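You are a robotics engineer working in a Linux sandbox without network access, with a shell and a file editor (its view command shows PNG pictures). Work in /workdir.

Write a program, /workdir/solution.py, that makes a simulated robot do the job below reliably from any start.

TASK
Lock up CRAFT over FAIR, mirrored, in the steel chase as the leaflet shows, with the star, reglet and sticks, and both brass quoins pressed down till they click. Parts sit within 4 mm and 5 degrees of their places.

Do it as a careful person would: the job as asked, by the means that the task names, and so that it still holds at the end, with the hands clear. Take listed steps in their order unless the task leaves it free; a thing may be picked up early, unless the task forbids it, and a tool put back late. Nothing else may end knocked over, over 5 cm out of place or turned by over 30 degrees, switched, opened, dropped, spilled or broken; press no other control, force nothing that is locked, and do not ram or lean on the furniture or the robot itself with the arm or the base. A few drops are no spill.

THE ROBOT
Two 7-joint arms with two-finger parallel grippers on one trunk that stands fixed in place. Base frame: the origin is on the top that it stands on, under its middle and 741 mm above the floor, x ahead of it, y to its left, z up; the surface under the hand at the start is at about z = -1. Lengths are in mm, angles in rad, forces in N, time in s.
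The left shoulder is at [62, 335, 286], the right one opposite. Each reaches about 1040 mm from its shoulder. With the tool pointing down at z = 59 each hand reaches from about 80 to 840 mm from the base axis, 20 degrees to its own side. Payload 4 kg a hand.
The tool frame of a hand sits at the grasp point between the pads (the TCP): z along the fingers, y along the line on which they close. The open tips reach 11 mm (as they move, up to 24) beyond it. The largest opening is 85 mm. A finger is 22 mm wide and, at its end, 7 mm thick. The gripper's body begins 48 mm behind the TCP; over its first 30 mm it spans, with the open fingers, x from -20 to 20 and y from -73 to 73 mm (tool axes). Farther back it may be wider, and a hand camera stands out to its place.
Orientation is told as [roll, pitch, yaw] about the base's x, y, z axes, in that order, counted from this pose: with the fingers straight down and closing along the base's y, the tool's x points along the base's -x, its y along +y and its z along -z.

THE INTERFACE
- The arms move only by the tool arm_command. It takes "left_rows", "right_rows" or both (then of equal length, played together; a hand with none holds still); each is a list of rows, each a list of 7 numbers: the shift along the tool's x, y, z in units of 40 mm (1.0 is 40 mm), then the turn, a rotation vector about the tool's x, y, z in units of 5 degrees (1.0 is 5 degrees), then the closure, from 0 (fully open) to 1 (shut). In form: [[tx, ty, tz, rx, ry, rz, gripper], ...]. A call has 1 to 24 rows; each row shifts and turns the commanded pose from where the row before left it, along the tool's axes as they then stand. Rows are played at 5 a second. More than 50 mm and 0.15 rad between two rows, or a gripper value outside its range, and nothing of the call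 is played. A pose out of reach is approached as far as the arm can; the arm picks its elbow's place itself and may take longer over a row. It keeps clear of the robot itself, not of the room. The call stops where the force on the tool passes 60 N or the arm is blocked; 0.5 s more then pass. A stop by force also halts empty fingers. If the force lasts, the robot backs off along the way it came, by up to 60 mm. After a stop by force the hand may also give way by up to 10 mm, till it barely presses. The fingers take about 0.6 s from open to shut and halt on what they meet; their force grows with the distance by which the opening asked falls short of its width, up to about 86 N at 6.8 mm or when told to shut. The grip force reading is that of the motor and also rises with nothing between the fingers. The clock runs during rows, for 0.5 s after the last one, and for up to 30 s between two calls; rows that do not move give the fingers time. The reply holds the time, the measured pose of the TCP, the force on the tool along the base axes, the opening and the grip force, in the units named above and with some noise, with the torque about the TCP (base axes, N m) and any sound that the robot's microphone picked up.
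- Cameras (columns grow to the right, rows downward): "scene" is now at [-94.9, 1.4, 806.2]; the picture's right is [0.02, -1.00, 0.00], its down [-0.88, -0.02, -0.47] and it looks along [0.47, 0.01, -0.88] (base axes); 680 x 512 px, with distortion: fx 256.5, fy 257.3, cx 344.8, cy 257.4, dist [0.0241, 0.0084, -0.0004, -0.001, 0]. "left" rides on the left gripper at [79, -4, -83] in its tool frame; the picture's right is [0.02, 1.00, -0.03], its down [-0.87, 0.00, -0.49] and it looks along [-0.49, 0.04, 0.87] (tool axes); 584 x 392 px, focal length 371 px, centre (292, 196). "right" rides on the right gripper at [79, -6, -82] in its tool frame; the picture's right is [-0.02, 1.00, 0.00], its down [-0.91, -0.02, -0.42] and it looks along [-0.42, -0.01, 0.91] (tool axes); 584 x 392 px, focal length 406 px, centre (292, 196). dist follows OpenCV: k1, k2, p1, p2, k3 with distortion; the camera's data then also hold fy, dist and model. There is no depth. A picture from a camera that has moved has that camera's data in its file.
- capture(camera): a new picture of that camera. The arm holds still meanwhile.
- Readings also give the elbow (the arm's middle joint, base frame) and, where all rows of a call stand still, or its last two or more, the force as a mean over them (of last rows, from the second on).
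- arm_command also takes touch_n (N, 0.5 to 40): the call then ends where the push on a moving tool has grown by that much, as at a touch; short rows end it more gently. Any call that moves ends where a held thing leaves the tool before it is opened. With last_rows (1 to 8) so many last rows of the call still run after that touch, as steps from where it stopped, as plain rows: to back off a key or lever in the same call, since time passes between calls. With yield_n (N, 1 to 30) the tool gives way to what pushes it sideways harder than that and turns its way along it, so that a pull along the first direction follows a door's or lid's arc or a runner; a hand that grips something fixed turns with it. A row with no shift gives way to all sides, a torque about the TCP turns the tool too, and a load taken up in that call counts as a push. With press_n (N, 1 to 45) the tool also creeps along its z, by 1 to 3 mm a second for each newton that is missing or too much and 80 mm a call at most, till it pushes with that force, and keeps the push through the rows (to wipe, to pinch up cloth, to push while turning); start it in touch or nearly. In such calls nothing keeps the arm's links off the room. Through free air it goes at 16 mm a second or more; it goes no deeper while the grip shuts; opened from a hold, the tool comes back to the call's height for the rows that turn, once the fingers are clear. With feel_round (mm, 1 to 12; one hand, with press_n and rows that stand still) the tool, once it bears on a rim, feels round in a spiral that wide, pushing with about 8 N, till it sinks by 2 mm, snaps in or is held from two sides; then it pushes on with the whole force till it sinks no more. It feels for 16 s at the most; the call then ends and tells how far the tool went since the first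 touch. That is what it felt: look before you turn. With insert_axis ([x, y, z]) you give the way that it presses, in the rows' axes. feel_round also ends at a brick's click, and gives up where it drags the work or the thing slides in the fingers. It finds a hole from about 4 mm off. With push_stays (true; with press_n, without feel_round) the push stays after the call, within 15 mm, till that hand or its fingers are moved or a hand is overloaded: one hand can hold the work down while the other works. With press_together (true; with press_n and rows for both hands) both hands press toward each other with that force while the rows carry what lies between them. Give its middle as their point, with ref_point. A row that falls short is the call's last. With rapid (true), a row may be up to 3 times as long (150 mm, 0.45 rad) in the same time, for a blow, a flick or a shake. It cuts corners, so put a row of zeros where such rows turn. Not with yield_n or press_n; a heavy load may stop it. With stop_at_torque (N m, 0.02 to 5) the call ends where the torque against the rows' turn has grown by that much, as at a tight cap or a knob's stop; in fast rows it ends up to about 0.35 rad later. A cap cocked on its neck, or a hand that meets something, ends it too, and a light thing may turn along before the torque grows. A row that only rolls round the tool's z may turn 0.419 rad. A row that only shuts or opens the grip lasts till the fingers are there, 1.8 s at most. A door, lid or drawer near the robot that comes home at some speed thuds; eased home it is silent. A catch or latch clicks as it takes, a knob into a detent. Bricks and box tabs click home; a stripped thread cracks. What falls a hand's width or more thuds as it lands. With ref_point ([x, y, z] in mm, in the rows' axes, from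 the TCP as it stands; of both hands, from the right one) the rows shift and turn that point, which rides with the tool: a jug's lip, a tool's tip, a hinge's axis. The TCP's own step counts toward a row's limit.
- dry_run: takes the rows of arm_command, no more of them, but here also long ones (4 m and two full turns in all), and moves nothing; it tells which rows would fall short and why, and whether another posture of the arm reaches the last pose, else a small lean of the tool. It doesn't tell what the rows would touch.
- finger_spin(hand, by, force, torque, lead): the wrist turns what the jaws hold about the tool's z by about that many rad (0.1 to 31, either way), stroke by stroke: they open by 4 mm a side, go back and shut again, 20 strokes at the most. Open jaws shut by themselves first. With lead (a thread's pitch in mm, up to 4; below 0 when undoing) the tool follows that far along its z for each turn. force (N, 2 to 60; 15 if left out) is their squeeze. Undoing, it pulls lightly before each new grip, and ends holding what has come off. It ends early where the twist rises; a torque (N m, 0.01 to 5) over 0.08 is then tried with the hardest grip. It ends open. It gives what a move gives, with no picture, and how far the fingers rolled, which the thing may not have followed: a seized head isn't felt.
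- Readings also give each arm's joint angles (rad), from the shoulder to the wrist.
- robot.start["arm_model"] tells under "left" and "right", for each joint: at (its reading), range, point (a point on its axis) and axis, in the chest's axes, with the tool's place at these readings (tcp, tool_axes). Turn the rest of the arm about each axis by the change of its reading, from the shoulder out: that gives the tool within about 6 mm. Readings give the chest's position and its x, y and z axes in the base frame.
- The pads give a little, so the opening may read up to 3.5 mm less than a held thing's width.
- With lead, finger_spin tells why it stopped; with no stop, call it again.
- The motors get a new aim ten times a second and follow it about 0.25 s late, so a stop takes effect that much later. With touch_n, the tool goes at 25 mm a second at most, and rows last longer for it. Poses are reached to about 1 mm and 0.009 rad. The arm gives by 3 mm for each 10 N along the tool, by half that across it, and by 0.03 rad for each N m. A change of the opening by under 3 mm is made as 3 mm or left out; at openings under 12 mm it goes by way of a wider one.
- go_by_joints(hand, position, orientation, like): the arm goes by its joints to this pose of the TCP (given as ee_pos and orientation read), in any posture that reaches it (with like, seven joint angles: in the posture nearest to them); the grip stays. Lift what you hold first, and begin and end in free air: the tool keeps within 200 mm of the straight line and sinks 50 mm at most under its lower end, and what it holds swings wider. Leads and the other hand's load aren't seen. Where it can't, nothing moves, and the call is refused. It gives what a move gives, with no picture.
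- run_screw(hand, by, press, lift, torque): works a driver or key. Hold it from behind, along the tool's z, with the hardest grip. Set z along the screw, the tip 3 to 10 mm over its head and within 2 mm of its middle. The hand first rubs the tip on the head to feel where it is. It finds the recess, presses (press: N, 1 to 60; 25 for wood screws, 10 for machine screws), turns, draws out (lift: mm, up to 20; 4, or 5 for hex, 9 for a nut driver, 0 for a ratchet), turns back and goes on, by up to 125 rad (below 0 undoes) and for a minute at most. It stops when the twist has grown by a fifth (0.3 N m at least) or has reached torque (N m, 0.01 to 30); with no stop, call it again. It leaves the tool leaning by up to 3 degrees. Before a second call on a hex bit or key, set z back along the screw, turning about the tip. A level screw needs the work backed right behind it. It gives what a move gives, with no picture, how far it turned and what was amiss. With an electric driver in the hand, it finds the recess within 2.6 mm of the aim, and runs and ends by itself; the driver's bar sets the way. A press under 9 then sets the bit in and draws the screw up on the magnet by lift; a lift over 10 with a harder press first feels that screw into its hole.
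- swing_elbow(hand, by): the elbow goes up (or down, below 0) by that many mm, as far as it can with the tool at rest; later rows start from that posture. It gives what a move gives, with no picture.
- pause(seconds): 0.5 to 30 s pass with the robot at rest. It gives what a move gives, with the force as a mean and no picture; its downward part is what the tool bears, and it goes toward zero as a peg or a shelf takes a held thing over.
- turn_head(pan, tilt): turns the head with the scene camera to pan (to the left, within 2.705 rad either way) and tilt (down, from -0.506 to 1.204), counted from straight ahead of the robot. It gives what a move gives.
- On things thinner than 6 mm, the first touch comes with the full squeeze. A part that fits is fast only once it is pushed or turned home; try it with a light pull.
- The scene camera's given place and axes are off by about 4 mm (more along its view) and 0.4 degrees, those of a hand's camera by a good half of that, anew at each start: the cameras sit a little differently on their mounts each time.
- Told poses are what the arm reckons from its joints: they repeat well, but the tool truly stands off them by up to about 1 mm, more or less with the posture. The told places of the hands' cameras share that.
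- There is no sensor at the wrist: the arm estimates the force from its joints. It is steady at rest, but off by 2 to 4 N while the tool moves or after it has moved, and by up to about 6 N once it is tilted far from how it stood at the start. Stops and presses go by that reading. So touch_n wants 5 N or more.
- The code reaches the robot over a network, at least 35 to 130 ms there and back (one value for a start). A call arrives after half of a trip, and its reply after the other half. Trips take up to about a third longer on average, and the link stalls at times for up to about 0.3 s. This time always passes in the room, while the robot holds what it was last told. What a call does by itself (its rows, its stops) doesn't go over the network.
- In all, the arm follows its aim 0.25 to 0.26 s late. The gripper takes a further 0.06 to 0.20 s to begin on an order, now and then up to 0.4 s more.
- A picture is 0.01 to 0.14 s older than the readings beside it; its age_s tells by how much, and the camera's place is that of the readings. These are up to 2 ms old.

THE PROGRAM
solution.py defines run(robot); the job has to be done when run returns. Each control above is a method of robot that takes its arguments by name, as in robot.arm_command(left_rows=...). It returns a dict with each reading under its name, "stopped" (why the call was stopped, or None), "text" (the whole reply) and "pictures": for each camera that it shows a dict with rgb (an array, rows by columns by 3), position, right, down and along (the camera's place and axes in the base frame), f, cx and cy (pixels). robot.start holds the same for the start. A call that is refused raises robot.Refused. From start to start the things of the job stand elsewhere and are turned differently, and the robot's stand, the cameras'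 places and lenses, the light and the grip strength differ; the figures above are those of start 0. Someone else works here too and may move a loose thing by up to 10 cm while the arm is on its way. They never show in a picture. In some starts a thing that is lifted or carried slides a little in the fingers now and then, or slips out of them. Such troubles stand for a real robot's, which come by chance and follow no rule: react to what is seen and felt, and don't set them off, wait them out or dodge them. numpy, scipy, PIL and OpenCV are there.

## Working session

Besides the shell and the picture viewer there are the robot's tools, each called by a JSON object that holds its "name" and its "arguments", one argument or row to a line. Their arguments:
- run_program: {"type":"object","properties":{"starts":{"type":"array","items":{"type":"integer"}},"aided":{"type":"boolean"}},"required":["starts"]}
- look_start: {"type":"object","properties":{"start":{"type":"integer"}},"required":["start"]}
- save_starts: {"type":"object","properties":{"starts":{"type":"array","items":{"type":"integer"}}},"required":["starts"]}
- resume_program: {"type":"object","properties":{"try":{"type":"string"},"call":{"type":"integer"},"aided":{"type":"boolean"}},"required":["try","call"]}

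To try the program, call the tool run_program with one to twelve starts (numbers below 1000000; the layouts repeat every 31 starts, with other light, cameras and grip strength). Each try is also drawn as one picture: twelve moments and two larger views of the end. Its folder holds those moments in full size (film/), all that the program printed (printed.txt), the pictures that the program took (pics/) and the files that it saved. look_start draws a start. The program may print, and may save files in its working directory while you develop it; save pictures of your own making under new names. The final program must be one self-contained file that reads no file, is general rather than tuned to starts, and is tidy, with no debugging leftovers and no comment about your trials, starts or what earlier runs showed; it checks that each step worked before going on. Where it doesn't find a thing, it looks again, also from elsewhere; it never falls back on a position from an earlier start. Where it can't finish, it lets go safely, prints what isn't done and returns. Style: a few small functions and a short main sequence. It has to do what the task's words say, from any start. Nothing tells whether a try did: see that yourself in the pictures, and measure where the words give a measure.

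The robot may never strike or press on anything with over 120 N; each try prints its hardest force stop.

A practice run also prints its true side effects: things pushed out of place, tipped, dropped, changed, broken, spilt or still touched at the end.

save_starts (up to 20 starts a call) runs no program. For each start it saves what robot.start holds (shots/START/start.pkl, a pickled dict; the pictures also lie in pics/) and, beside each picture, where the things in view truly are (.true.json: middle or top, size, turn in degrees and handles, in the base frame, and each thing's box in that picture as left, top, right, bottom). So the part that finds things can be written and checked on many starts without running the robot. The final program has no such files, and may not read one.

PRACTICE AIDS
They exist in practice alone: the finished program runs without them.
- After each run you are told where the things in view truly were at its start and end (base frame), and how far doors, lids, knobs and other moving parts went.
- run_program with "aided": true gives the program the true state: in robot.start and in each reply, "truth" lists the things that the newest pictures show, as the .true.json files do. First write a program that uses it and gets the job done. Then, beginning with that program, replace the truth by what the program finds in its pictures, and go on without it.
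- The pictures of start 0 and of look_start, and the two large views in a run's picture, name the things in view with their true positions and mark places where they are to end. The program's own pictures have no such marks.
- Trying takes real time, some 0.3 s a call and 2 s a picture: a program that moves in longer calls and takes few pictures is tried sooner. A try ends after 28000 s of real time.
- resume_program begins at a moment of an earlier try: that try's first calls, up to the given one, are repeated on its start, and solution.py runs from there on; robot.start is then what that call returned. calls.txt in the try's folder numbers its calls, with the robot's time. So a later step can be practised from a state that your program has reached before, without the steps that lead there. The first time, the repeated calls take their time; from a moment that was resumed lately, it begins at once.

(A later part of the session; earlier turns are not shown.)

```bash
cd /workdir; ls runs | tail -12; wc -l src/*.py; cat src/i_job.py
```

```text
017_start224
017_start227
017_start36
018_start256
019_start221
019_start254
019_start257
019_start260
019_start264
019_start271
019_start273
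019_start276
  103 src/a_head.py
   98 src/b_picture.py
   63 src/c_edges.py
   93 src/d_parts.py
   24 src/d_q_net.py
  220 src/d_see.py
  142 src/e_hand.py
   91 src/f_plan.py
  239 src/g_bench.py
  208 src/h_grip.py
  275 src/i_job.py
   10 src/z_drop.py
   31 src/z_log.py
 1597 total
# ---------------------------------------------------------------- the job

@dataclass
class Place:
    """Where a part belongs in the forme, how high the fingertips are as it is let go, and its
    way there: steps of x, y and z off that pose and of the dip of its leading end."""
    kind: str
    x: float
    y: float
    yaw: float
    tips: float
    way: list


def line_of_type(kinds, y, tips):
    """Each block slides up against the head or the reglet, then left against its neighbour."""
    ends = np.cumsum([WIDTHS[kind] for kind in kinds])
    way = [(9, -5, 0, 0), (9, 1.3, 0, 0), (-1.3, 1.3, 0, 0)]
    return [Place(kind, end - WIDTHS[kind] / 2, y, 0, tips, way) for kind, end in zip(kinds, ends)]


# A stick slides in over the rim, packs the type and backs off. Sticks and quoins dip one end
# into their slot, find its wall with that end and level out.
PLACES = [*line_of_type("CRAFT"[::-1], -20, WALL + 1.5),
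          Place("reglet", 72.2, -44, 0, FLOOR + 9,
                [(8, -24, 0, 0), (-2.5, -24, 0, 0), (-1.2, -24, 0, 0)]),
          *line_of_type(["star", *"FAIR"[::-1]], -68, FLOOR + 19),
          Place("short stick", 148.9, -44.4, -90, FLOOR + 23,
                [(20, -7, 2.5, 0), (-1.5, -7, 2.5, 0), (3, -7, 2.5, 0), (3, -7, .5, 6),
                 (3, 2, .5, 6), (3, 1, 0, 0)]),
          Place("long stick", 78.4, -94, 0, FLOOR + 23,
                [(8, -20, 2.5, 0), (8, 1.5, 2.5, 0), (8, -2.1, 2.5, 0), (8, -2.1, .5, 4),
                 (-2, -2.1, .5, 4), (.4, -2.1, .5, 4), (.4, -2.1, 0, 0)]),
          Place("short quoin", 165.7, -44.8, 90, WALL + 2,
                [(0, 5, 5, 12), (0, -3.5, 5, 12), (0, -2.2, 0, 0)]),
          Place("long quoin", 72.6, -110.1, 0, WALL + 2,
                [(5, 0, 4, 8), (-3.5, 0, 4, 8), (-2.5, 0, 0, 0)])]


def over(bench, place, x, y, height, dip=0):
    """The frame of a part off its place, with its middle at a height."""
    return bench.in_forme(place.x, place.y, 0) @ frame([x, y, height, place.yaw, 0, -dip])


def plan_for(bench, part, place):
    """The next moves that bring a part nearer to its place, or None."""
    plan = (plan_direct(bench, part, over(bench, place, *place.way[0][:2], HOVER))
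            or plan_relay(bench, part, UPRIGHT) or plan_handover(bench, part)
            or plan_relay(bench, part, ON_SIDE))
    print('  plan', plan and [(g.hand.name, g.pose.round().tolist(), round(float(g.width), 1), g.pose_for(t).round().tolist()) for g, t in plan]) #DEV
    return plan


def locate(bench, place):
    """Finds the part for a place and measures it from close by, as the hand comes for it."""
    bench.search([other.kind for other in PLACES[len(bench.done):] if other.kind == place.kind])
    for turn in (0, 80, -80, 160):
        if place.kind not in [part.kind for part in bench.loose]:
            bench.search([place.kind])
        parts = [part for part in bench.loose if part.kind == place.kind]
        if not parts:
            break
        part = min(parts, key=lambda part: (not part.sure, length(part.pose[:3] - bench.last_seen)))
        plan, bench.last_seen = plan_for(bench, part, place), part.pose[:3]
        hand, yaw = (plan[0][0].hand, plan[0][0].pose[3] + turn) if plan else (None, None)
        picture = bench.look(part.pose[:3], 190 + .7 * SIZES[part.kind][0], hand, yaw, insist=False)
        bench.loose.remove(part)
        for seen in bench.take_stock(picture):
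            agreed = turn == 160 and seen.is_like(part) and in_clear_view(picture, seen)
            if seen.kind == part.kind and (seen.sure or agreed) and length((seen.pose - part.pose)[:2]) < 30:
                return seen
    for part in bench.loose:
        part.sure &= part.kind in SPARE and bench.tumbled != SPARE
    raise Trouble(f"no {place.kind} is found")


def fetch(bench, place):
    """Takes the part for a place, turns it upright if need be, and holds it over that place."""
    for _ in range(5):
        plan = plan_for(bench, locate(bench, place), place)
        if not plan:
            raise Trouble(f"the {place.kind} cannot be reached")
        grip, target = plan[0]
        take(bench, grip)
        grip.hand.capture() #DEV
        for taker, spot in plan[1:]:
            carry_to(bench, grip, target)
            take(bench, taker)
            taker.hand.capture() #DEV
            let_go(grip.hand, 10)
            bench.park(grip.hand)
            grip, target = taker, spot
        if target[2, 3] > HOVER - 1:
            carry_to(bench, grip, target)
            return grip
        lay_down(bench, grip, target)
    raise Trouble(f"the {place.kind} does not come to lie handily")


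def set_in(bench, grip, place):
    """Lowers a held part beside its place, slides it home and lets go."""
    hand = grip.hand
    picture = hand.capture()
    held = Part(place.kind, pose_of(picture.hand @ np.linalg.inv(grip.hold)), bench.scale)
    again = refine(Patch(picture, held.pose[:3], .6), held, bench.scale) #DEV
    print('   held', pose_of(np.linalg.inv(frame(held.pose)) @ frame(again.pose))[[0, 1, 3]], round(again.scale / bench.scale, 3), round(again.score)) #DEV
    picture.paint(picture.hidden, held.corners(3))
    if not bench.follow_chase([picture], 1.5):
        bench.view_chase(hand)
        bench.go(hand, grip.pose_for(over(bench, place, *place.way[0][:2], HOVER)))
    height = place.tips * bench.scale + tip(grip.width) - grip.hold[2, 3]
    first, *others = [grip.pose_for(over(bench, place, x, y, height + z, dip))
                      for x, y, z, dip in place.way]
    ok = hand.move(raised(first, 20), first, step=4, touch_n=8)
    print('   down', ok, (hand.measured() - first)[2].round(1), bench.forme[:3, :3].T @ hand.reading("wrist_force")) #DEV
    if hand.measured()[2] > first[2] + 3.5:
        raise Trouble(f"the {place.kind} does not go down")
    for pose in others:
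        ok = hand.move(pose, step=3, touch_n=16)
        print('   slide', ok, bench.forme[:3, :3].T @ hand.reading("wrist_force"), bench.forme[:3, :3].T @ (hand.measured() - pose)[:3]) #DEV
    if hand.measured()[2] > others[-1][2] + 3.5:
        raise Trouble(f"the {place.kind} does not go in")
    bench.lose_track(hand)
    let_go(hand, 3)


def approach(bench, tips, opening):
    """Brings the handiest hand over the first of some frames for its fingertips; gives that
    hand and its poses for them."""
    ways = [(hand, hand.unwound(pose_of(tips @ frame([0, 0, tip(opening), turn]))))
            for hand in bench.hands for turn in (0, 180)]
    for _, hand, poses in bench.ranked([(effort(hand, poses)[0] + length(poses[0] - hand.aim) / 100, hand, poses)
                                        for hand, poses in ways]):
        hand.opening = opening
        if bench.reach(hand, raised(poses[0], 35)):
            return hand, poses
    raise Trouble("no hand gets over the chase")


def push_reglet(bench, place):
    """Pushes the reglet against the first line with the sides of both fingers."""
    tips = [bench.in_forme(place.x, y, FLOOR) @ frame([0, -11, 2.5, 90]) for y in (-76, -47, -52)]
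    hand, (start, end, back) = approach(bench, tips, 70)
    if not hand.move(start, step=5, touch_n=7):
        raise Trouble("the fingers do not get behind the reglet")
    hand.move(end, step=3, touch_n=9)
    hand.follow([back, raised(back, 45)])


def press(bench, place):
    """Feels with the shut fingers that a stick is down, or presses a quoin till it clicks."""
    def is_down():
        return hand.measured()[2] < home[2] + 2.5 and (any(hand.clicked for hand in bench.hands) or not quoin)

    quoin = place.kind in QUOINS
    top = over(bench, place, *place.way[-1][:2], (WALL + 6 * quoin) * bench.scale)
    outward = 0 if quoin else -5.5 * np.sign(place.yaw + 1)
    hand, (home,) = approach(bench, [top @ frame([0, outward, 0])], 0)
    hand.move(raised(home, 24), raised(home, -4), step=2.5, touch_n=6)
    print('   touch', (hand.measured()[2] - home[2]).round(1), hand.reading("wrist_force"), hand.clicked) #DEV
    for force in (20, 32, 45):
        if quoin and not is_down() and hand.measured()[2] < home[2] + 10:
            hand.move(*[hand.aim] * 6, press_n=force)
            hand.trust_reading(1)
            print('   press', (hand.measured()[2] - home[2]).round(1), hand.reading("wrist_force"), hand.clicked) #DEV
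    down = is_down()
    hand.follow([raised(home, 45)])
    if not down:
        raise Trouble(f"the {place.kind} is not home")


def is_in_place(bench, part, place):
    """Whether a part is seen so near its place that packing and locking do the rest."""
    off = np.linalg.inv(frame(bench.seat(place).pose)) @ frame(part.pose)
    print('   CHECK', place.kind, pose_of(off), round(part.score)) #DEV
    askew = np.abs(wrap(heading(off[:3, 0]) - np.array(turns(part.kind)))).min()
    limits = (5.5, 5.5, 9 if part.kind in QUOINS else 5)
    return part.score > 50 and (np.abs(off[:3, 3]) < limits).all() and askew < 8 and off[2, 2] > .97


def check(bench, place):
    """Looks whether a part sits in its place."""
    picture = bench.view_chase(bench.nearest_hand())
    due = bench.seat(place)
    if not is_in_place(bench, refine(Patch(picture, due.pose[:3], .6), due, bench.scale), place):
        raise Trouble(f"the {place.kind} is not seen in its place")


def retrieve(bench, place):
    """Seeks a part in and around the chase, and takes it out unless it is in its place; tells
    whether it is."""
    hand = bench.nearest_hand()
    bench.view_chase(hand)
    pictures = bench.survey(hand)
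    bench.follow_chase(pictures, 3)
    grounds = carry(bench.forme, grid(range(-20, 200, 42), range(-140, 40, 42), (FLOOR, WALL + 2)) * bench.scale)
    part = find_fallen(pictures, place.kind, bench.scale, grounds, bench.loose, bench.seated())
    if is_in_place(bench, part, place):
        return True
    if part.score > 40 and distance(np.vstack([part.corners(), part.pose[:3]]), bench.chase()).min() < 15:
        pick_out(bench, part)
    return False


def recover(bench):
    """Frees the hands after a failed step; what is still held goes back on the table."""
    for hand in sorted(bench.hands, key=Hand.holds):
        with suppress(Trouble):
            if hand.holds():
                put_aside(bench, hand.grip)
        with suppress(Trouble):
            if hand.grip:
                hand.capture() #DEV
                bench.lose_track(hand)
                let_go(hand, 8)
            elif hand.aim[2] < 130:
                hand.move(withdrawn(hand.aim, 50), step=15)
            bench.park(hand)


def persist(bench, step, *arguments):
    """Does a step; after a failure it frees the hands and tries in another way."""
    for bench.whim in range(6):
        try:
            return step(bench, *arguments)
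        except (Trouble, bench.robot.Refused) as trouble:
            print('TROUBLE', trouble) #DEV
            recover(bench)
            reason = str(trouble)
    raise Trouble(reason)


def lock_in(bench, place):
    """Brings a part to its place, from the table or from where a failed attempt has left it."""
    print(place.kind, bench.whim, max(h.reply['clock'] for h in bench.hands)) #DEV
    for hand in filter(Hand.contorted, bench.hands):
        bench.park(hand)
    near = length(bench.last_seen - bench.middle()) < 260 or bench.whim > 2
    there = place.kind in bench.tumbled and near and retrieve(bench, place)
    if not there:
        set_in(bench, fetch(bench, place), place)
    if place.kind == "reglet":
        push_reglet(bench, place)
    elif place.kind not in WIDTHS:
        press(bench, place)
    if not there:
        check(bench, place)
    bench.tick_off(place)


def clear_view(bench):
    """Takes both arms up and out to their sides."""
    for hand in bench.hands:
        hand.move(np.r_[hand.aim[:2], 400, hand.aim[3:]])
    for hand in bench.hands:
        hand.move(np.r_[400, 380 * hand.side, 400, hand.aim[3:]])
        hand.straighten()


def run(robot):
    bench = Bench(robot)
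    try:
        clear_view(bench)
        persist(bench, find_fixtures)
        for hand in bench.hands:
            persist(bench, calibrate, hand)
        bench.search([place.kind for place in PLACES])
        for place in PLACES:
            persist(bench, lock_in, place)
    except (Trouble, robot.Refused) as trouble:
        missing = ", ".join(place.kind for place in PLACES[len(bench.done):])
        print(f"Not done, since {trouble}. Not in place: {missing}.")
    recover(bench)
```

```bash
cd /workdir; cat src/h_grip.py
```

```text
# ---------------------------------------------------------------- gripping

@dataclass
class Grip:
    """A hand's pose on a part, the width between its fingers, and its frame in the part's."""
    hand: Hand
    part: Part
    pose: np.ndarray
    width: float
    hold: np.ndarray
    cost: float = 0
    gape: float = GAPE

    def balls(self):
        size = np.array(SIZES[self.part.kind]) * self.part.scale - 6
        load = carry(np.linalg.inv(self.hold), grid(np.linspace(-.5, .5, 7), (-.5, .5), (-.5, .5)) * size)
        return np.r_[hand_balls(self.width), np.insert(load, 3, 3, 1)]

    def pose_for(self, at):
        """The hand's pose that puts the part at a frame."""
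        return self.hand.unwound(pose_of(at @ self.hold))


def withdrawn(poses, by):
    poses = np.array(poses)
    poses[..., :3] = carry(frame(poses), [0, 0, by])
    return poses


def crowding(hand, poses, opening, solids, clearance):
    """A cost for coming close to things on the way to each pose; infinite where it is too close."""
    def free(solids, backs):
        return np.min([room(hand, withdrawn(poses, by), hand_balls(opening), solids) for by in backs], 0)

    below, around = free(solids[:1], [0]), free(solids[1:], [0, 20, 45])
    return np.where(np.minimum(below, around) > clearance, ramp(below, 4, 0) + 2 * ramp(around, 14, 0), np.inf)


def grips_on(bench, part, variants, gape=GAPE):
    """The free grips on a part among variants of (shift along the fingers' width, depth of
    the tips under the top of its body, skew, pitch)."""
    at, size, found = frame(part.pose), np.array(SIZES[part.kind]) * bench.scale, []
    up = np.abs(at[2, :3]).argmax()
    for hand, axis, sign in itertools.product(bench.hands, range(3), (-1, 1)):
        low, high = bounds(part.kind)[[0, -1], axis] * bench.scale
        if axis == up or high - low > 70:
            continue
        y, z, top = at[:3, axis] * sign, at[:3, up] * np.sign(at[2, up]), np.eye(4)
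        top[:3] = np.c_[np.cross(y, z), y, z, at[:3, 3] + y * sign * (low + high) / 2 + z * size[up] / 2]
        usable = variants[np.abs(variants[:, 0]) <= max(7, size[3 - axis - up] / 2 - 12)]
        poses = frame(np.insert(usable * (1, -1, 1, 1), (1, 3), 0, 1)) @ frame([0, 0, tip(high - low)])
        poses = hand.unwound(pose_of(top @ poses))
        tight = np.maximum(*(crowding(hand, poses, high - low + more, bench.solids(hand, part), gape / GAPE)
                             for more in (0, gape)))
        costs = effort(hand, poses) + np.abs(usable) @ (.03, -.25, .15, 0) + 2 + tight
        found += [Grip(hand, part, pose, high - low, np.linalg.inv(at) @ frame(pose), cost, gape)
                  for pose, cost in zip(poses, costs) if cost < np.inf]
    return found


def free_spots(bench, part, rest):
    """Frames at which a part could be laid down handily, and their costs."""
    middle, solids = bench.middle(), bench.solids(None, part)[1:]
    steps = range(-360, 361, 30)
    poses = grid(middle[0] + steps, middle[1] + steps, [resting_height(part.kind, rest) * bench.scale + .5],
                 range(0, 360, 30), *zip(rest))
    along = np.linspace(-.5, .5, 5)[:, None] * (SIZES[part.kind][0], 0, 0)
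    farthest = np.maximum(*(length(poses[:, :2] - shoulder[:2]) for shoulder in SHOULDER.values()))
    moved = length(poses[:, :3] - part.pose[:3])
    unturned = (frame(poses) * frame(part.pose))[:, :3, :3].sum((1, 2)) > 1.3
    costs = (length(poses[:, :3] - middle) / 200 + moved / 600 + 8 * unturned * (moved < 90)
             + 20 * ramp(distance(carry(frame(poses), along), solids).min(1), 50, 15)
             + 5 * ramp(distance(poses[:, :3] + (0, 0, 100), bench.fixed), 150, 50)
             + 5 * ramp(farthest, 640, 720) + 50 * (poses[:, 0] < 100) + 50 * ~bench.on_table(poses[:, :3]))
    best = np.argsort(costs)[:150]
    return frame(poses[best]), costs[best]


def delivery_costs(bench, grip, targets, clearance=1):
    """What it costs to bring a gripped part to each of the frames; infinite where it cannot."""
    poses = grip.pose_for(targets)
    return (grip.cost + effort(grip.hand, poses) + np.abs(poses[:, 3] - grip.pose[3]) / 150
            + crowding(grip.hand, poses, grip.width + 6, bench.solids(grip.hand, grip.part), clearance))


def first_feasible(bench, options):
    """The cheapest plan that the arms can follow; a plan is a list of (grip, frame to bring it to)."""
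    def feasible(grip, target):
        hand, end = grip.hand, grip.pose_for(target)
        stops = [hand.aim, withdrawn(grip.pose, 45), raised(end, 30)]
        legs = [route(hand, a, b, hand_balls(grip.width), bench.solids(hand, grip.part))
                for a, b in zip(stops, stops[1:])]
        return all(leg is not None for leg in legs) and bench.can_follow(
            hand, np.vstack([coarse(legs[0]), grip.pose, coarse(legs[1]), end]))

    plans = [plan for cost, plan in bench.ranked(options)[:10] if cost < 40]
    return next((plan for plan in plans if all(feasible(*leg) for leg in plan)), None)


def plan_direct(bench, part, target):
    """A plan that takes an upright part from above, by the top of its body, straight to the target."""
    if frame(part.pose)[2, 2] < .9:
        return None
    bite, options = 5.5 if "stick" in part.kind else BITE, []
    for grip in grips_on(bench, part, grid((0, -20, 20), [bite], [0], [0])):
        for turn in turns(part.kind):
            twin = replace(grip, hold=frame([0, 0, 0, turn]) @ grip.hold)
            if abs(twin.hold[1, 1]) > .9:
                options.append((delivery_costs(bench, twin, target[None])[0], [(twin, target)]))
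    return first_feasible(bench, options)


def plan_relay(bench, part, rest):
    """A plan that lays a part down on a free spot, tipping it to the given rest if need be."""
    spots, spot_costs = free_spots(bench, part, rest)
    shifts = (0, -50, 50) if part.kind in SPACERS else (0, -2.5, 2.5)
    bites = part.pose[2] + np.array([4, 0, -2.5, -5])
    variants, options = grid(shifts, bites[bites > 2], (0, -25, 25), range(-60, 61, 15)), []
    for grip in sorted(grips_on(bench, part, variants), key=lambda grip: grip.cost):
        _, sideways, upward, _ = (spots[0] @ grip.hold)[2]
        if abs(sideways) < .1 and upward > .45 and len(options) < 80:
            costs = delivery_costs(bench, grip, spots) + spot_costs
            options.append((costs.min(), [(grip, spots[costs.argmin()])]))
    return first_feasible(bench, options)


def plan_handover(bench, part):
    """A plan that rolls a long part upright by passing it from one hand to the other."""
    if abs(frame(part.pose)[2, 1]) < .9:
        return None
    spots, spot_costs = free_spots(bench, part, UPRIGHT)
    aloft, options = spots @ frame([0, 0, 60, 0, part.pose[4] / 2]), []
    for giver in grips_on(bench, part, grid([-20], (10, 6), [0], [-15])):
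        hand, width = next(hand for hand in bench.hands if hand is not giver.hand), SIZES[part.kind][1] * bench.scale
        hold = (frame([0, 0, 0, 180 * (giver.hold[0, 0] > 0)]) @ frame([-20, 0, -1, 0, 0, -15])
                @ frame([0, 0, tip(width)]))
        taker = Grip(hand, part, hand.aim, width, hold)
        apart = (carry(aloft @ hold, [0, 0, WRIST]) - carry(aloft @ giver.hold, [0, 0, WRIST]))[:, 1]
        costs = (spot_costs + delivery_costs(bench, giver, aloft, 10) + delivery_costs(bench, taker, aloft, 10)
                 + delivery_costs(bench, taker, spots) + 50 * ramp(apart * hand.side, 400, 200))
        for i in np.argsort(costs)[:3]:
            options.append((costs[i], [(giver, aloft[i]), (replace(taker, pose=taker.pose_for(aloft[i])), spots[i])]))
    return first_feasible(bench, options)


def take(bench, grip, leeway=2.5):
    """Closes a hand on a part, and checks that it is between the fingers."""
    hand = grip.hand
    hand.opening = grip.width + grip.gape
    bench.go(hand, withdrawn(grip.pose, 45))
    if not hand.move(grip.pose, step=6, touch_n=8):
        raise Trouble(f"the fingers met something at the {grip.part.kind}")
    hand.set_opening(grip.width - SQUEEZE)
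    print('   gap', hand.reading("finger_gap"), round(grip.width, 1), hand.reading("grip_force"), hand.reading("wrist_force"), (hand.measured() - hand.aim)[:3]) #DEV
    if abs(hand.reading("finger_gap") - grip.width) > leeway:
        hand.set_opening(grip.width + grip.gape)
        raise Trouble(f"the {grip.part.kind} is not between the fingers")
    hand.grip, grip.width = grip, min(grip.width, hand.reading("finger_gap") + 1)
    bench.loose = [part for part in bench.loose if part is not grip.part]


def let_go(hand, gape):
    width, hand.grip = hand.grip.width, None
    hand.set_opening(width + gape)
    hand.follow(divide([hand.aim, withdrawn(hand.aim, 45)], 15))


def carry_to(bench, grip, target):
    """Lifts a held part clear and brings it to a frame."""
    hand = grip.hand
    lowest = carry(frame(hand.aim), grip.balls()[:, :3])[:, 2].min()
    hand.follow(divide([hand.aim, raised(hand.aim, max(0, 42 - lowest))], 15))
    bench.go(hand, grip.pose_for(target))


def lay_down(bench, grip, spot):
    carry_to(bench, grip, frame([0, 0, 35]) @ spot)
    grip.hand.move(grip.pose_for(spot), step=5, touch_n=7)
    bench.loose.append(replace(grip.part, pose=pose_of(spot)))
    bench.last_seen = spot[:3, 3]
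    let_go(grip.hand, 8)


def put_aside(bench, grip):
    """Lays a held part on a free spot, on the face that is now its lowest."""
    def tilt(rest):
        return length(frame([0, 0, 0, 0, *rest])[2, :3] - held[2, :3])

    held = frame(grip.hand.aim) @ np.linalg.inv(grip.hold)
    rest = min((UPRIGHT, ON_SIDE, ON_END, FACE_DOWN), key=tilt)
    spots, costs = free_spots(bench, grip.part, rest)
    lay_down(bench, grip, spots[np.argmin(costs + delivery_costs(bench, grip, spots))])


def pick_out(bench, part):
    """Takes a part off the chase, by a shallow grip if there is no room for more."""
    variants = grid((0, -7, 7, -20, 20, -45, 45), (1.5, 2, 2.5, 4, 6, 8), [0], (0, -15, 15, -30, 30))
    grips = [grip for gape in (5, 8, 12) for grip in grips_on(bench, part, variants, gape)]
    print('   pick out', len(grips)) #DEV
    for _, grip in bench.ranked([(grip.cost - grip.gape / 6, grip) for grip in grips])[:12]:
        if bench.reach(grip.hand, withdrawn(grip.pose, 45)):
            print('   by', grip.hand.name, grip.pose.round(), grip.gape, carry(grip.hold, [0, 0, -tip(grip.width)])) #DEV
            take(bench, grip, 6.5)
            grip.hand.capture() #DEV
            return put_aside(bench, grip)
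    raise Trouble(f"the {part.kind} cannot be taken out of the chase")
```

```bash
cd /workdir; cat src/a_head.py src/g_bench.py
```

```text
"""Locks up CRAFT over FAIR, mirrored, in the steel chase.

Lengths are in mm and angles in degrees. A pose is [x, y, z, yaw, roll, pitch], a frame is its
4 x 4 matrix. The forme's frame lies on the table under the inner corner at the head and left
of the chase, with x along the lines of type and y toward the head. Sizes of the chase and the
parts are nominal and go with one scale, which is measured.
"""
import itertools
import re
from contextlib import suppress
from dataclasses import dataclass, replace
from functools import lru_cache

import cv2
import numpy as np
from scipy.ndimage import map_coordinates
from scipy.optimize import least_squares
from scipy.spatial.transform import Rotation
from scipy.special import softmax

FLOOR, WALL = 4, 19
WELL = [(0, 0), (159.6, 0), (159.6, -20.8), (172.8, -20.8), (172.8, -68.8), (159.6, -68.8),
        (159.6, -104), (110.8, -104), (110.8, -117.2), (34.4, -117.2), (34.4, -104), (0, -104)]
RIM = [(-15, 15), (184, 15), (184, -128.4), (-15, -128.4)]
FLANGE = [(-22.7, 22.7), (191.7, 22.7), (191.7, -136.1), (-22.7, -136.1)]
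MIDDLE = np.array([84.5, -56.7, 0])

# The leaflet's sheet, and its drawings, titles and border as (x, y, width, height, darkness).
SHEET, SHEET_SLOPE = (447, 320), 60
PRINT = [(-145, 200, 112, 72, .55), (-2, 200, 112, 72, .3), (141, 200, 112, 72, .35),
         (-145, 59, 112, 72, .35), (-2, 73, 112, 72, .7), (141, 66, 130, 96, .7),
         (-98, 301, 228, 20, .45), (140, 136, 134, 14, .45),
         (0, 160, *SHEET, -.3), (0, 335, 500, 30, .5)]

SHOULDER = {"left": np.array([60., 330, 286]), "right": np.array([60., -330, 286])}
UPPER_ARM, FOREARM, WRIST = 421, 314, 310
# How far the fingers reach down a part, open beyond its width and shut below it.
BITE, GAPE, SQUEEZE = 7.5, 12, 9
HOVER = 52
DOWN = np.diag([-1., 1, -1, 1])


class Trouble(Exception):
    """A step did not work; it may work after a fresh look."""


# ---------------------------------------------------------------- geometry

def frame(pose):
    """The frames of one or more poses; missing angles are zero."""
    pose = np.asarray(pose, float)
    pose = np.concatenate([pose, np.zeros(pose.shape[:-1] + (6 - pose.shape[-1],))], -1)
    out = np.tile(np.eye(4), pose.shape[:-1] + (1, 1))
    out[..., :3, :3] = Rotation.from_euler("ZXY", pose[..., 3:], degrees=True).as_matrix()
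    out[..., :3, 3] = pose[..., :3]
    return out


def pose_of(at):
    angles = Rotation.from_matrix(at[..., :3, :3]).as_euler("ZXY", degrees=True)
    return np.concatenate([at[..., :3, 3], angles], -1)


def carry(at, points):
    """Points given in one or more frames, told in the outer frame."""
    points = np.asarray(points, float)
    origin = at[..., None, :3, 3] if points.ndim > 1 else at[..., :3, 3]
    return points @ np.swapaxes(at[..., :3, :3], -1, -2) + origin


def raised(pose, by):
    return pose + np.array([0, 0, by, 0, 0, 0])


def length(vectors):
    return np.linalg.norm(vectors, axis=-1)


def heading(vectors):
    return np.degrees(np.arctan2(vectors[..., 1], vectors[..., 0]))


def wrap(angle, period=360):
    return (angle + period / 2) % period - period / 2


def grid(*axes):
    return np.stack(np.meshgrid(*axes, indexing="ij"), -1).reshape(-1, len(axes)).astype(float)


def climb(score, best, steps, halvings=4):
    """Pattern search from a guess; score rates many rows at once."""
    moves = grid(*[(0, -step, step) if step else (0,) for step in steps])
    for _ in range(60):
        values = score(best + moves)
        best = best + moves[values.argmax()]
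        if values.argmax() == 0:
            if not halvings:
                break
            moves, halvings = moves / 2, halvings - 1
    return best, values.max()


# ---------------------------------------------------------------- the bench

class Bench:
    """The hands, and what is known of the things on the table."""

    def __init__(self, robot):
        self.robot, self.hands = robot, [Hand(robot, name) for name in SHOULDER]
        self.fixed, self.loose, self.done = list(ROBOT), [], []
        self.tumbled, self.last_seen = SPARE, None
        self.forme, self.scale, self.scene = frame([0, 0, -100]), 1, None
        self.dice, self.whim = np.random.default_rng(0), 0

    def in_forme(self, x, y, z, *angles):
        return self.forme @ frame([x * self.scale, y * self.scale, z * self.scale, *angles])

    def middle(self):
        return self.in_forme(*MIDDLE)[:3, 3]

    def seat(self, place):
        """The part as it should sit in its place."""
        due = self.in_forme(place.x, place.y, FLOOR + SIZES[place.kind][2] / 2, place.yaw)
        return Part(place.kind, pose_of(due), self.scale, sure=True)

    def seated(self):
        return [self.seat(place) for place in self.done]

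    def nearest_hand(self):
        return min(self.hands, key=lambda hand: length(hand.aim[:3] - self.middle()))

    def lose_track(self, hand):
        """Notes that what a hand has held may now lie anyhow below it."""
        self.last_seen, self.tumbled = hand.aim[:3] * (1, 1, 0), (hand.grip.part.kind,)

    def tick_off(self, place):
        self.done, self.tumbled = [*self.done, place], SPARE
        for hand in self.hands:
            hand.clicked = False

    def guesses(self, reach):
        """Rows of [x, y, z, yaw, scale] for the chase's middle, if it has moved that far."""
        steps = np.arange(-reach, reach + 1, 20)
        return (np.r_[self.middle(), pose_of(self.forme)[3], self.scale]
                + grid(steps, steps, [0], steps / 3, [0]))

    def on_table(self, points):
        """Tells the pale table around the chase from the brown floor and the green top next to it."""
        green = np.log(blurred(self.scene.rgb, 1) + 12) @ (-.5, 1, -.5)
        pixels, around = self.scene.project(points), carry(self.forme, MIDDLE + 160 * RING)
        return ((sample(green, pixels) < np.median(sample(green, self.scene.project(around))) + .12)
                & (sample(warmth(self.scene), pixels) < .55) & self.scene.shows(points))

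    def chase(self):
        """The floor and the four walls of the chase as obstacles."""
        (left, foot), (right, head), (width, depth) = RIM[3], RIM[1], WELL[6]
        boxes = [((*FLANGE[3], 0), (*FLANGE[1], FLOOR)),
                 ((left, 0, 0), (right, head, WALL)), ((left, foot, 0), (right, depth, WALL)),
                 ((left, foot, 0), (0, head, WALL)), ((width, foot, 0), (right, head, WALL))]
        return [solid(self.forme, *box * self.scale, 0) for box in np.array(boxes)]

    def solids(self, hand, but=None):
        """What a hand has to keep clear of."""
        parts = [solid(frame(part.pose), *bounds(part.kind)[[0, -1]] * part.scale, 0 if part.sure else 3)
                 for part in self.loose + self.seated() if part is not but]
        busy = [solid(frame(other.aim), (-60, -30, 100), (0, 30, 400), 50)
                for other in self.hands if other is not hand and other.grip]
        return [TABLE, *self.fixed, *self.chase(), *parts, *busy]

    def ranked(self, options):
        """The options by their first item, a cost; after failures chance has a say."""
        return sorted(options, key=lambda option: option[0] + self.whim * self.dice.random())

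    def can_follow(self, hand, path, alone=True):
        for other in self.hands:
            if alone and other is not hand and not other.grip:
                self.park(other)
        return hand.can_follow(path)

    def reach(self, hand, pose):
        """Brings a hand to the pose, with the other one out of the way, if that can be done."""
        path = route(hand, hand.aim, pose, hand.balls(), self.solids(hand))
        if path is None or not self.can_follow(hand, coarse(path), pose is not hand.home):
            print('   no way', hand.name, path is None, hand.aim.round(), pose.round()) #DEV
            return False
        hand.follow(path)
        return True

    def go(self, hand, pose):
        if not self.reach(hand, pose):
            raise Trouble(f"the {hand.name} hand finds no way")

    def park(self, hand):
        if length(hand.aim - hand.home) > 10:
            self.go(hand, hand.home)
            if hand.contorted():
                print('   STRAIGHTEN', hand.name, hand.reading("joint angles")) #DEV
                hand.straighten()

    def look(self, point, away, by=None, yaw=None, insist=True):
        """A picture of a point from about that far above it; a hand and its yaw may be wished for."""
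        options = []
        for hand in [by] if by and insist else self.hands:
            poses = grid([0], [0], [0], np.arange(0, 360, 20) + (yaw or 0), [0], (-20, 0, 12, 24, 45, 60))
            poses[:, :3] = point - carry(frame(poses), carry(hand.mount, [0, -.08 * away, away]))
            poses = hand.unwound(poses)
            sights = carry(frame(poses), hand.mount[:3, 3]) - point
            free = distance(point + sights[:, None] * np.linspace(.15, .9, 12)[:, None], self.fixed).min(1)
            good = (room(hand, poses, hand_balls(85), self.solids(hand)) > 12) & (free > 5)
            costs = (effort(hand, poses) + np.degrees(np.arccos(sights[:, 2] / length(sights))) / 15
                     + 2.5 * (hand is not by) + ramp(free, 50, 0) * 4 + (0 if yaw is None else np.abs(wrap(poses[:, 3] - yaw)) / 20))
            options += [(cost, hand, pose) for cost, pose in zip(costs[good], poses[good])]
        for _, hand, pose in self.ranked(options)[:12]:
            hand.opening = hand.opening if hand.grip else 85
            if self.reach(hand, pose):
                return hand.capture()
        raise Trouble("a place cannot be looked at")

    def survey(self, hand):
        """Pictures of the chase from six sides."""
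        middle, pictures = self.middle(), []
        for away, aside, turn in ((360, -130, -130), (360, 130, -130), (240, 0, -40),
                                  (340, -120, 50), (340, 120, 50), (240, 0, 135)):
            yaw = heading(middle - hand.shoulder) + 180 + turn
            pictures.append(self.look(carry(frame([*middle, yaw]), [0, aside, 0]), away, hand, yaw))
        return pictures

    def follow_chase(self, pictures, spread):
        """Corrects the place of the chase, which slides easily; tells whether it was seen."""
        x, y, _, yaw = pose_of(self.forme)[:4]
        fit, share = fit_chase(pictures, np.r_[x, y, yaw, self.scale, np.zeros(6)],
                               np.r_[spread, spread, spread / 2, np.zeros(7)], (8, 5, 3, 2))
        print('   chase', (fit[:3] - (x, y, yaw)).round(2), round(share, 2)) #DEV
        if share > .45:
            self.forme = frame([*fit[:2], 0, fit[2]])
        return share > .3

    def view_chase(self, hand):
        """A picture of the whole chase, which is sought farther off if it has been moved."""
        for away in (280, 480, 280, 480, 280):
            picture = self.look(self.middle(), away, hand)
            if self.follow_chase([picture], 3) and away < 400:
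                return picture
            rough, fit = spot_chase(picture, self.guesses(120))
            if fit > .4:
                fit, _ = measure_chase([picture], np.r_[rough[:4], self.scale], np.r_[10, 10, 5, np.zeros(7)])
                self.forme = frame([*fit[:2], 0, fit[2]])
        raise Trouble("the chase is not seen")

    def hide_fixtures(self, picture):
        for fixture in self.fixed:
            picture.paint(picture.hidden, hull(fixture))
        for shoulder in SHOULDER.values():
            picture.paint(picture.hidden, shoulder * (1, 1, 0) + CUBE * (108, 108, 16))
        outline = np.vstack([np.insert(line, 2, z, 1) for line, z in ((FLANGE, 0), (FLANGE, FLOOR), (RIM, WALL))])
        picture.paint(picture.hidden, carry(self.forme, outline * self.scale), border=3)

    def take_stock(self, picture):
        """Brings the list of loose parts up to date with a picture; gives the new ones."""
        self.hide_fixtures(picture)
        kept = []
        for part in self.loose:
            if not in_clear_view(picture, part):
                kept.append(part)
            elif part.sure:
                again = refine(Patch(picture, part.pose[:3], .6), part, self.scale)
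                kept += [part] * bool(again.score > .7 * part.score and length(again.pose - part.pose) < 5)
        new = find_parts(picture, [part for part in kept if part.sure], guises(self.tumbled), self.scale)
        new = [part for part in new if self.on_table(part.corners(15)).mean() > (.2 if part.sure else .6)]
        print('   saw', [(p.kind, p.pose[[0,1,3,4,5]].round().astype(int).tolist(), round(p.score), bool(p.sure), p.second) for p in new]) #DEV
        self.loose = [part for part in kept if not any(map(part.overlaps, new))] + new
        return new

    def search(self, kinds):
        """Looks over the table, outward from where a part was last seen, till these are known."""
        unseen = self.middle() + grid(range(-800, 801, 30), range(-800, 801, 30), [0])
        unseen = unseen[self.on_table(unseen) & (unseen[:, 0] > -120) & (distance(unseen, self.fixed + self.chase()) > 15)]
        for _ in range(22):
            known = [part.kind for part in self.loose if part.sure]
            if all(known.count(kind) >= kinds.count(kind) for kind in kinds) or not len(unseen):
                return
            hints = [length(unseen - part.pose[:3]) < 30 for part in self.loose if not part.sure]
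            weights = np.exp(-length(unseen - self.last_seen) / 180) * (1 + 10 * np.any(hints, 0))
            close = length(unseen - unseen[:, None]) < 150
            best = (close @ weights).argmax()
            point = np.average(unseen[close[best]], 0, weights[close[best]])
            point = unseen[length(unseen - point).argmin()]
            seen = length(unseen - point) < 50
            print('  search', point.round()) #DEV
            with suppress(Trouble):
                picture = self.look(point, 400)
                framed = picture.shows(unseen[:, None] + CUBE * (60, 60, 0)).all(1)
                self.take_stock(picture)
                seen |= framed & picture.shows(unseen)
            unseen = unseen[~seen]


def find_fixtures(bench):
    """Finds the chase and the leaflet roughly, with the head's camera."""
    bench.scene = Picture(bench.robot.capture(camera="scene")["pictures"]["scene"])
    chase, chase_fit = spot_chase(bench.scene, grid(range(150, 701, 25), range(-400, 401, 25), [-4],
                                                    range(0, 180, 15), [1.06]))
    (x, y, _, yaw, size), leaflet_fit = spot_leaflet(bench.scene, chase)
    print('fixtures', chase, chase_fit, x, y, yaw, size, leaflet_fit) #DEV
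    if chase_fit < .4 or leaflet_fit < .3:
        raise Trouble("the chase and the leaflet are not seen")
    bench.fixed = [*ROBOT, solid(frame([x, y, 0, yaw, SHEET_SLOPE]), (-SHEET[0] / 2 * size, 0, -190),
                                 (SHEET[0] / 2 * size, SHEET[1] * size, 0), 10)]
    bench.scene.paint(bench.scene.hidden, hull(bench.fixed[-1]))
    bench.scale = chase[4]
    bench.forme = frame([*chase[:2], 0, yaw + wrap(chase[3] - yaw, 180)]) @ frame(-MIDDLE * bench.scale)
    bench.last_seen = bench.middle()


def calibrate(bench, hand):
    """Feels the height of the chase's floor, and measures chase and camera from several sides."""
    if bench.whim:
        find_fixtures(bench)
    middle, yaw = bench.middle(), pose_of(bench.forme)[3]
    ahead = heading(middle - hand.shoulder) + 180
    above = hand.unwound([*middle[:2], 70, ahead + wrap(yaw - ahead, 90), 0, 0])
    hand.opening = 14
    bench.go(hand, above)
    hand.follow([raised(above, -25)])
    if hand.move(raised(above, -62), step=1.5, touch_n=5):
        raise Trouble("the floor of the chase is not felt")
    error = FLOOR * bench.scale + tip(14) - hand.measured()[2]
    hand.shift[2] += error
    hand.aim = raised(hand.aim, error)
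    hand.follow([raised(above, 30)])
    pictures = bench.survey(hand)
    rough = np.median([spot_chase(picture, bench.guesses(0))[0] for picture in pictures], 0)
    fit, share = measure_chase(pictures, (rough + bench.guesses(0)[0]) / 2,
                               np.array([10, 10, 5, .1, 3, 3, 8, .5, .5, .5]))
    print('calibrated', hand.name, hand.shift, rough, fit, fit[3].round(3), share) #DEV
    if share < .66 or length(rough[:2] - middle[:2]) > 35:
        raise Trouble("the chase is not seen clearly")
    bench.forme, bench.scale = frame([*fit[:2], 0, fit[2]]), fit[3]
    hand.mount_error = hand.mount_error @ frame(fit[4:])
```

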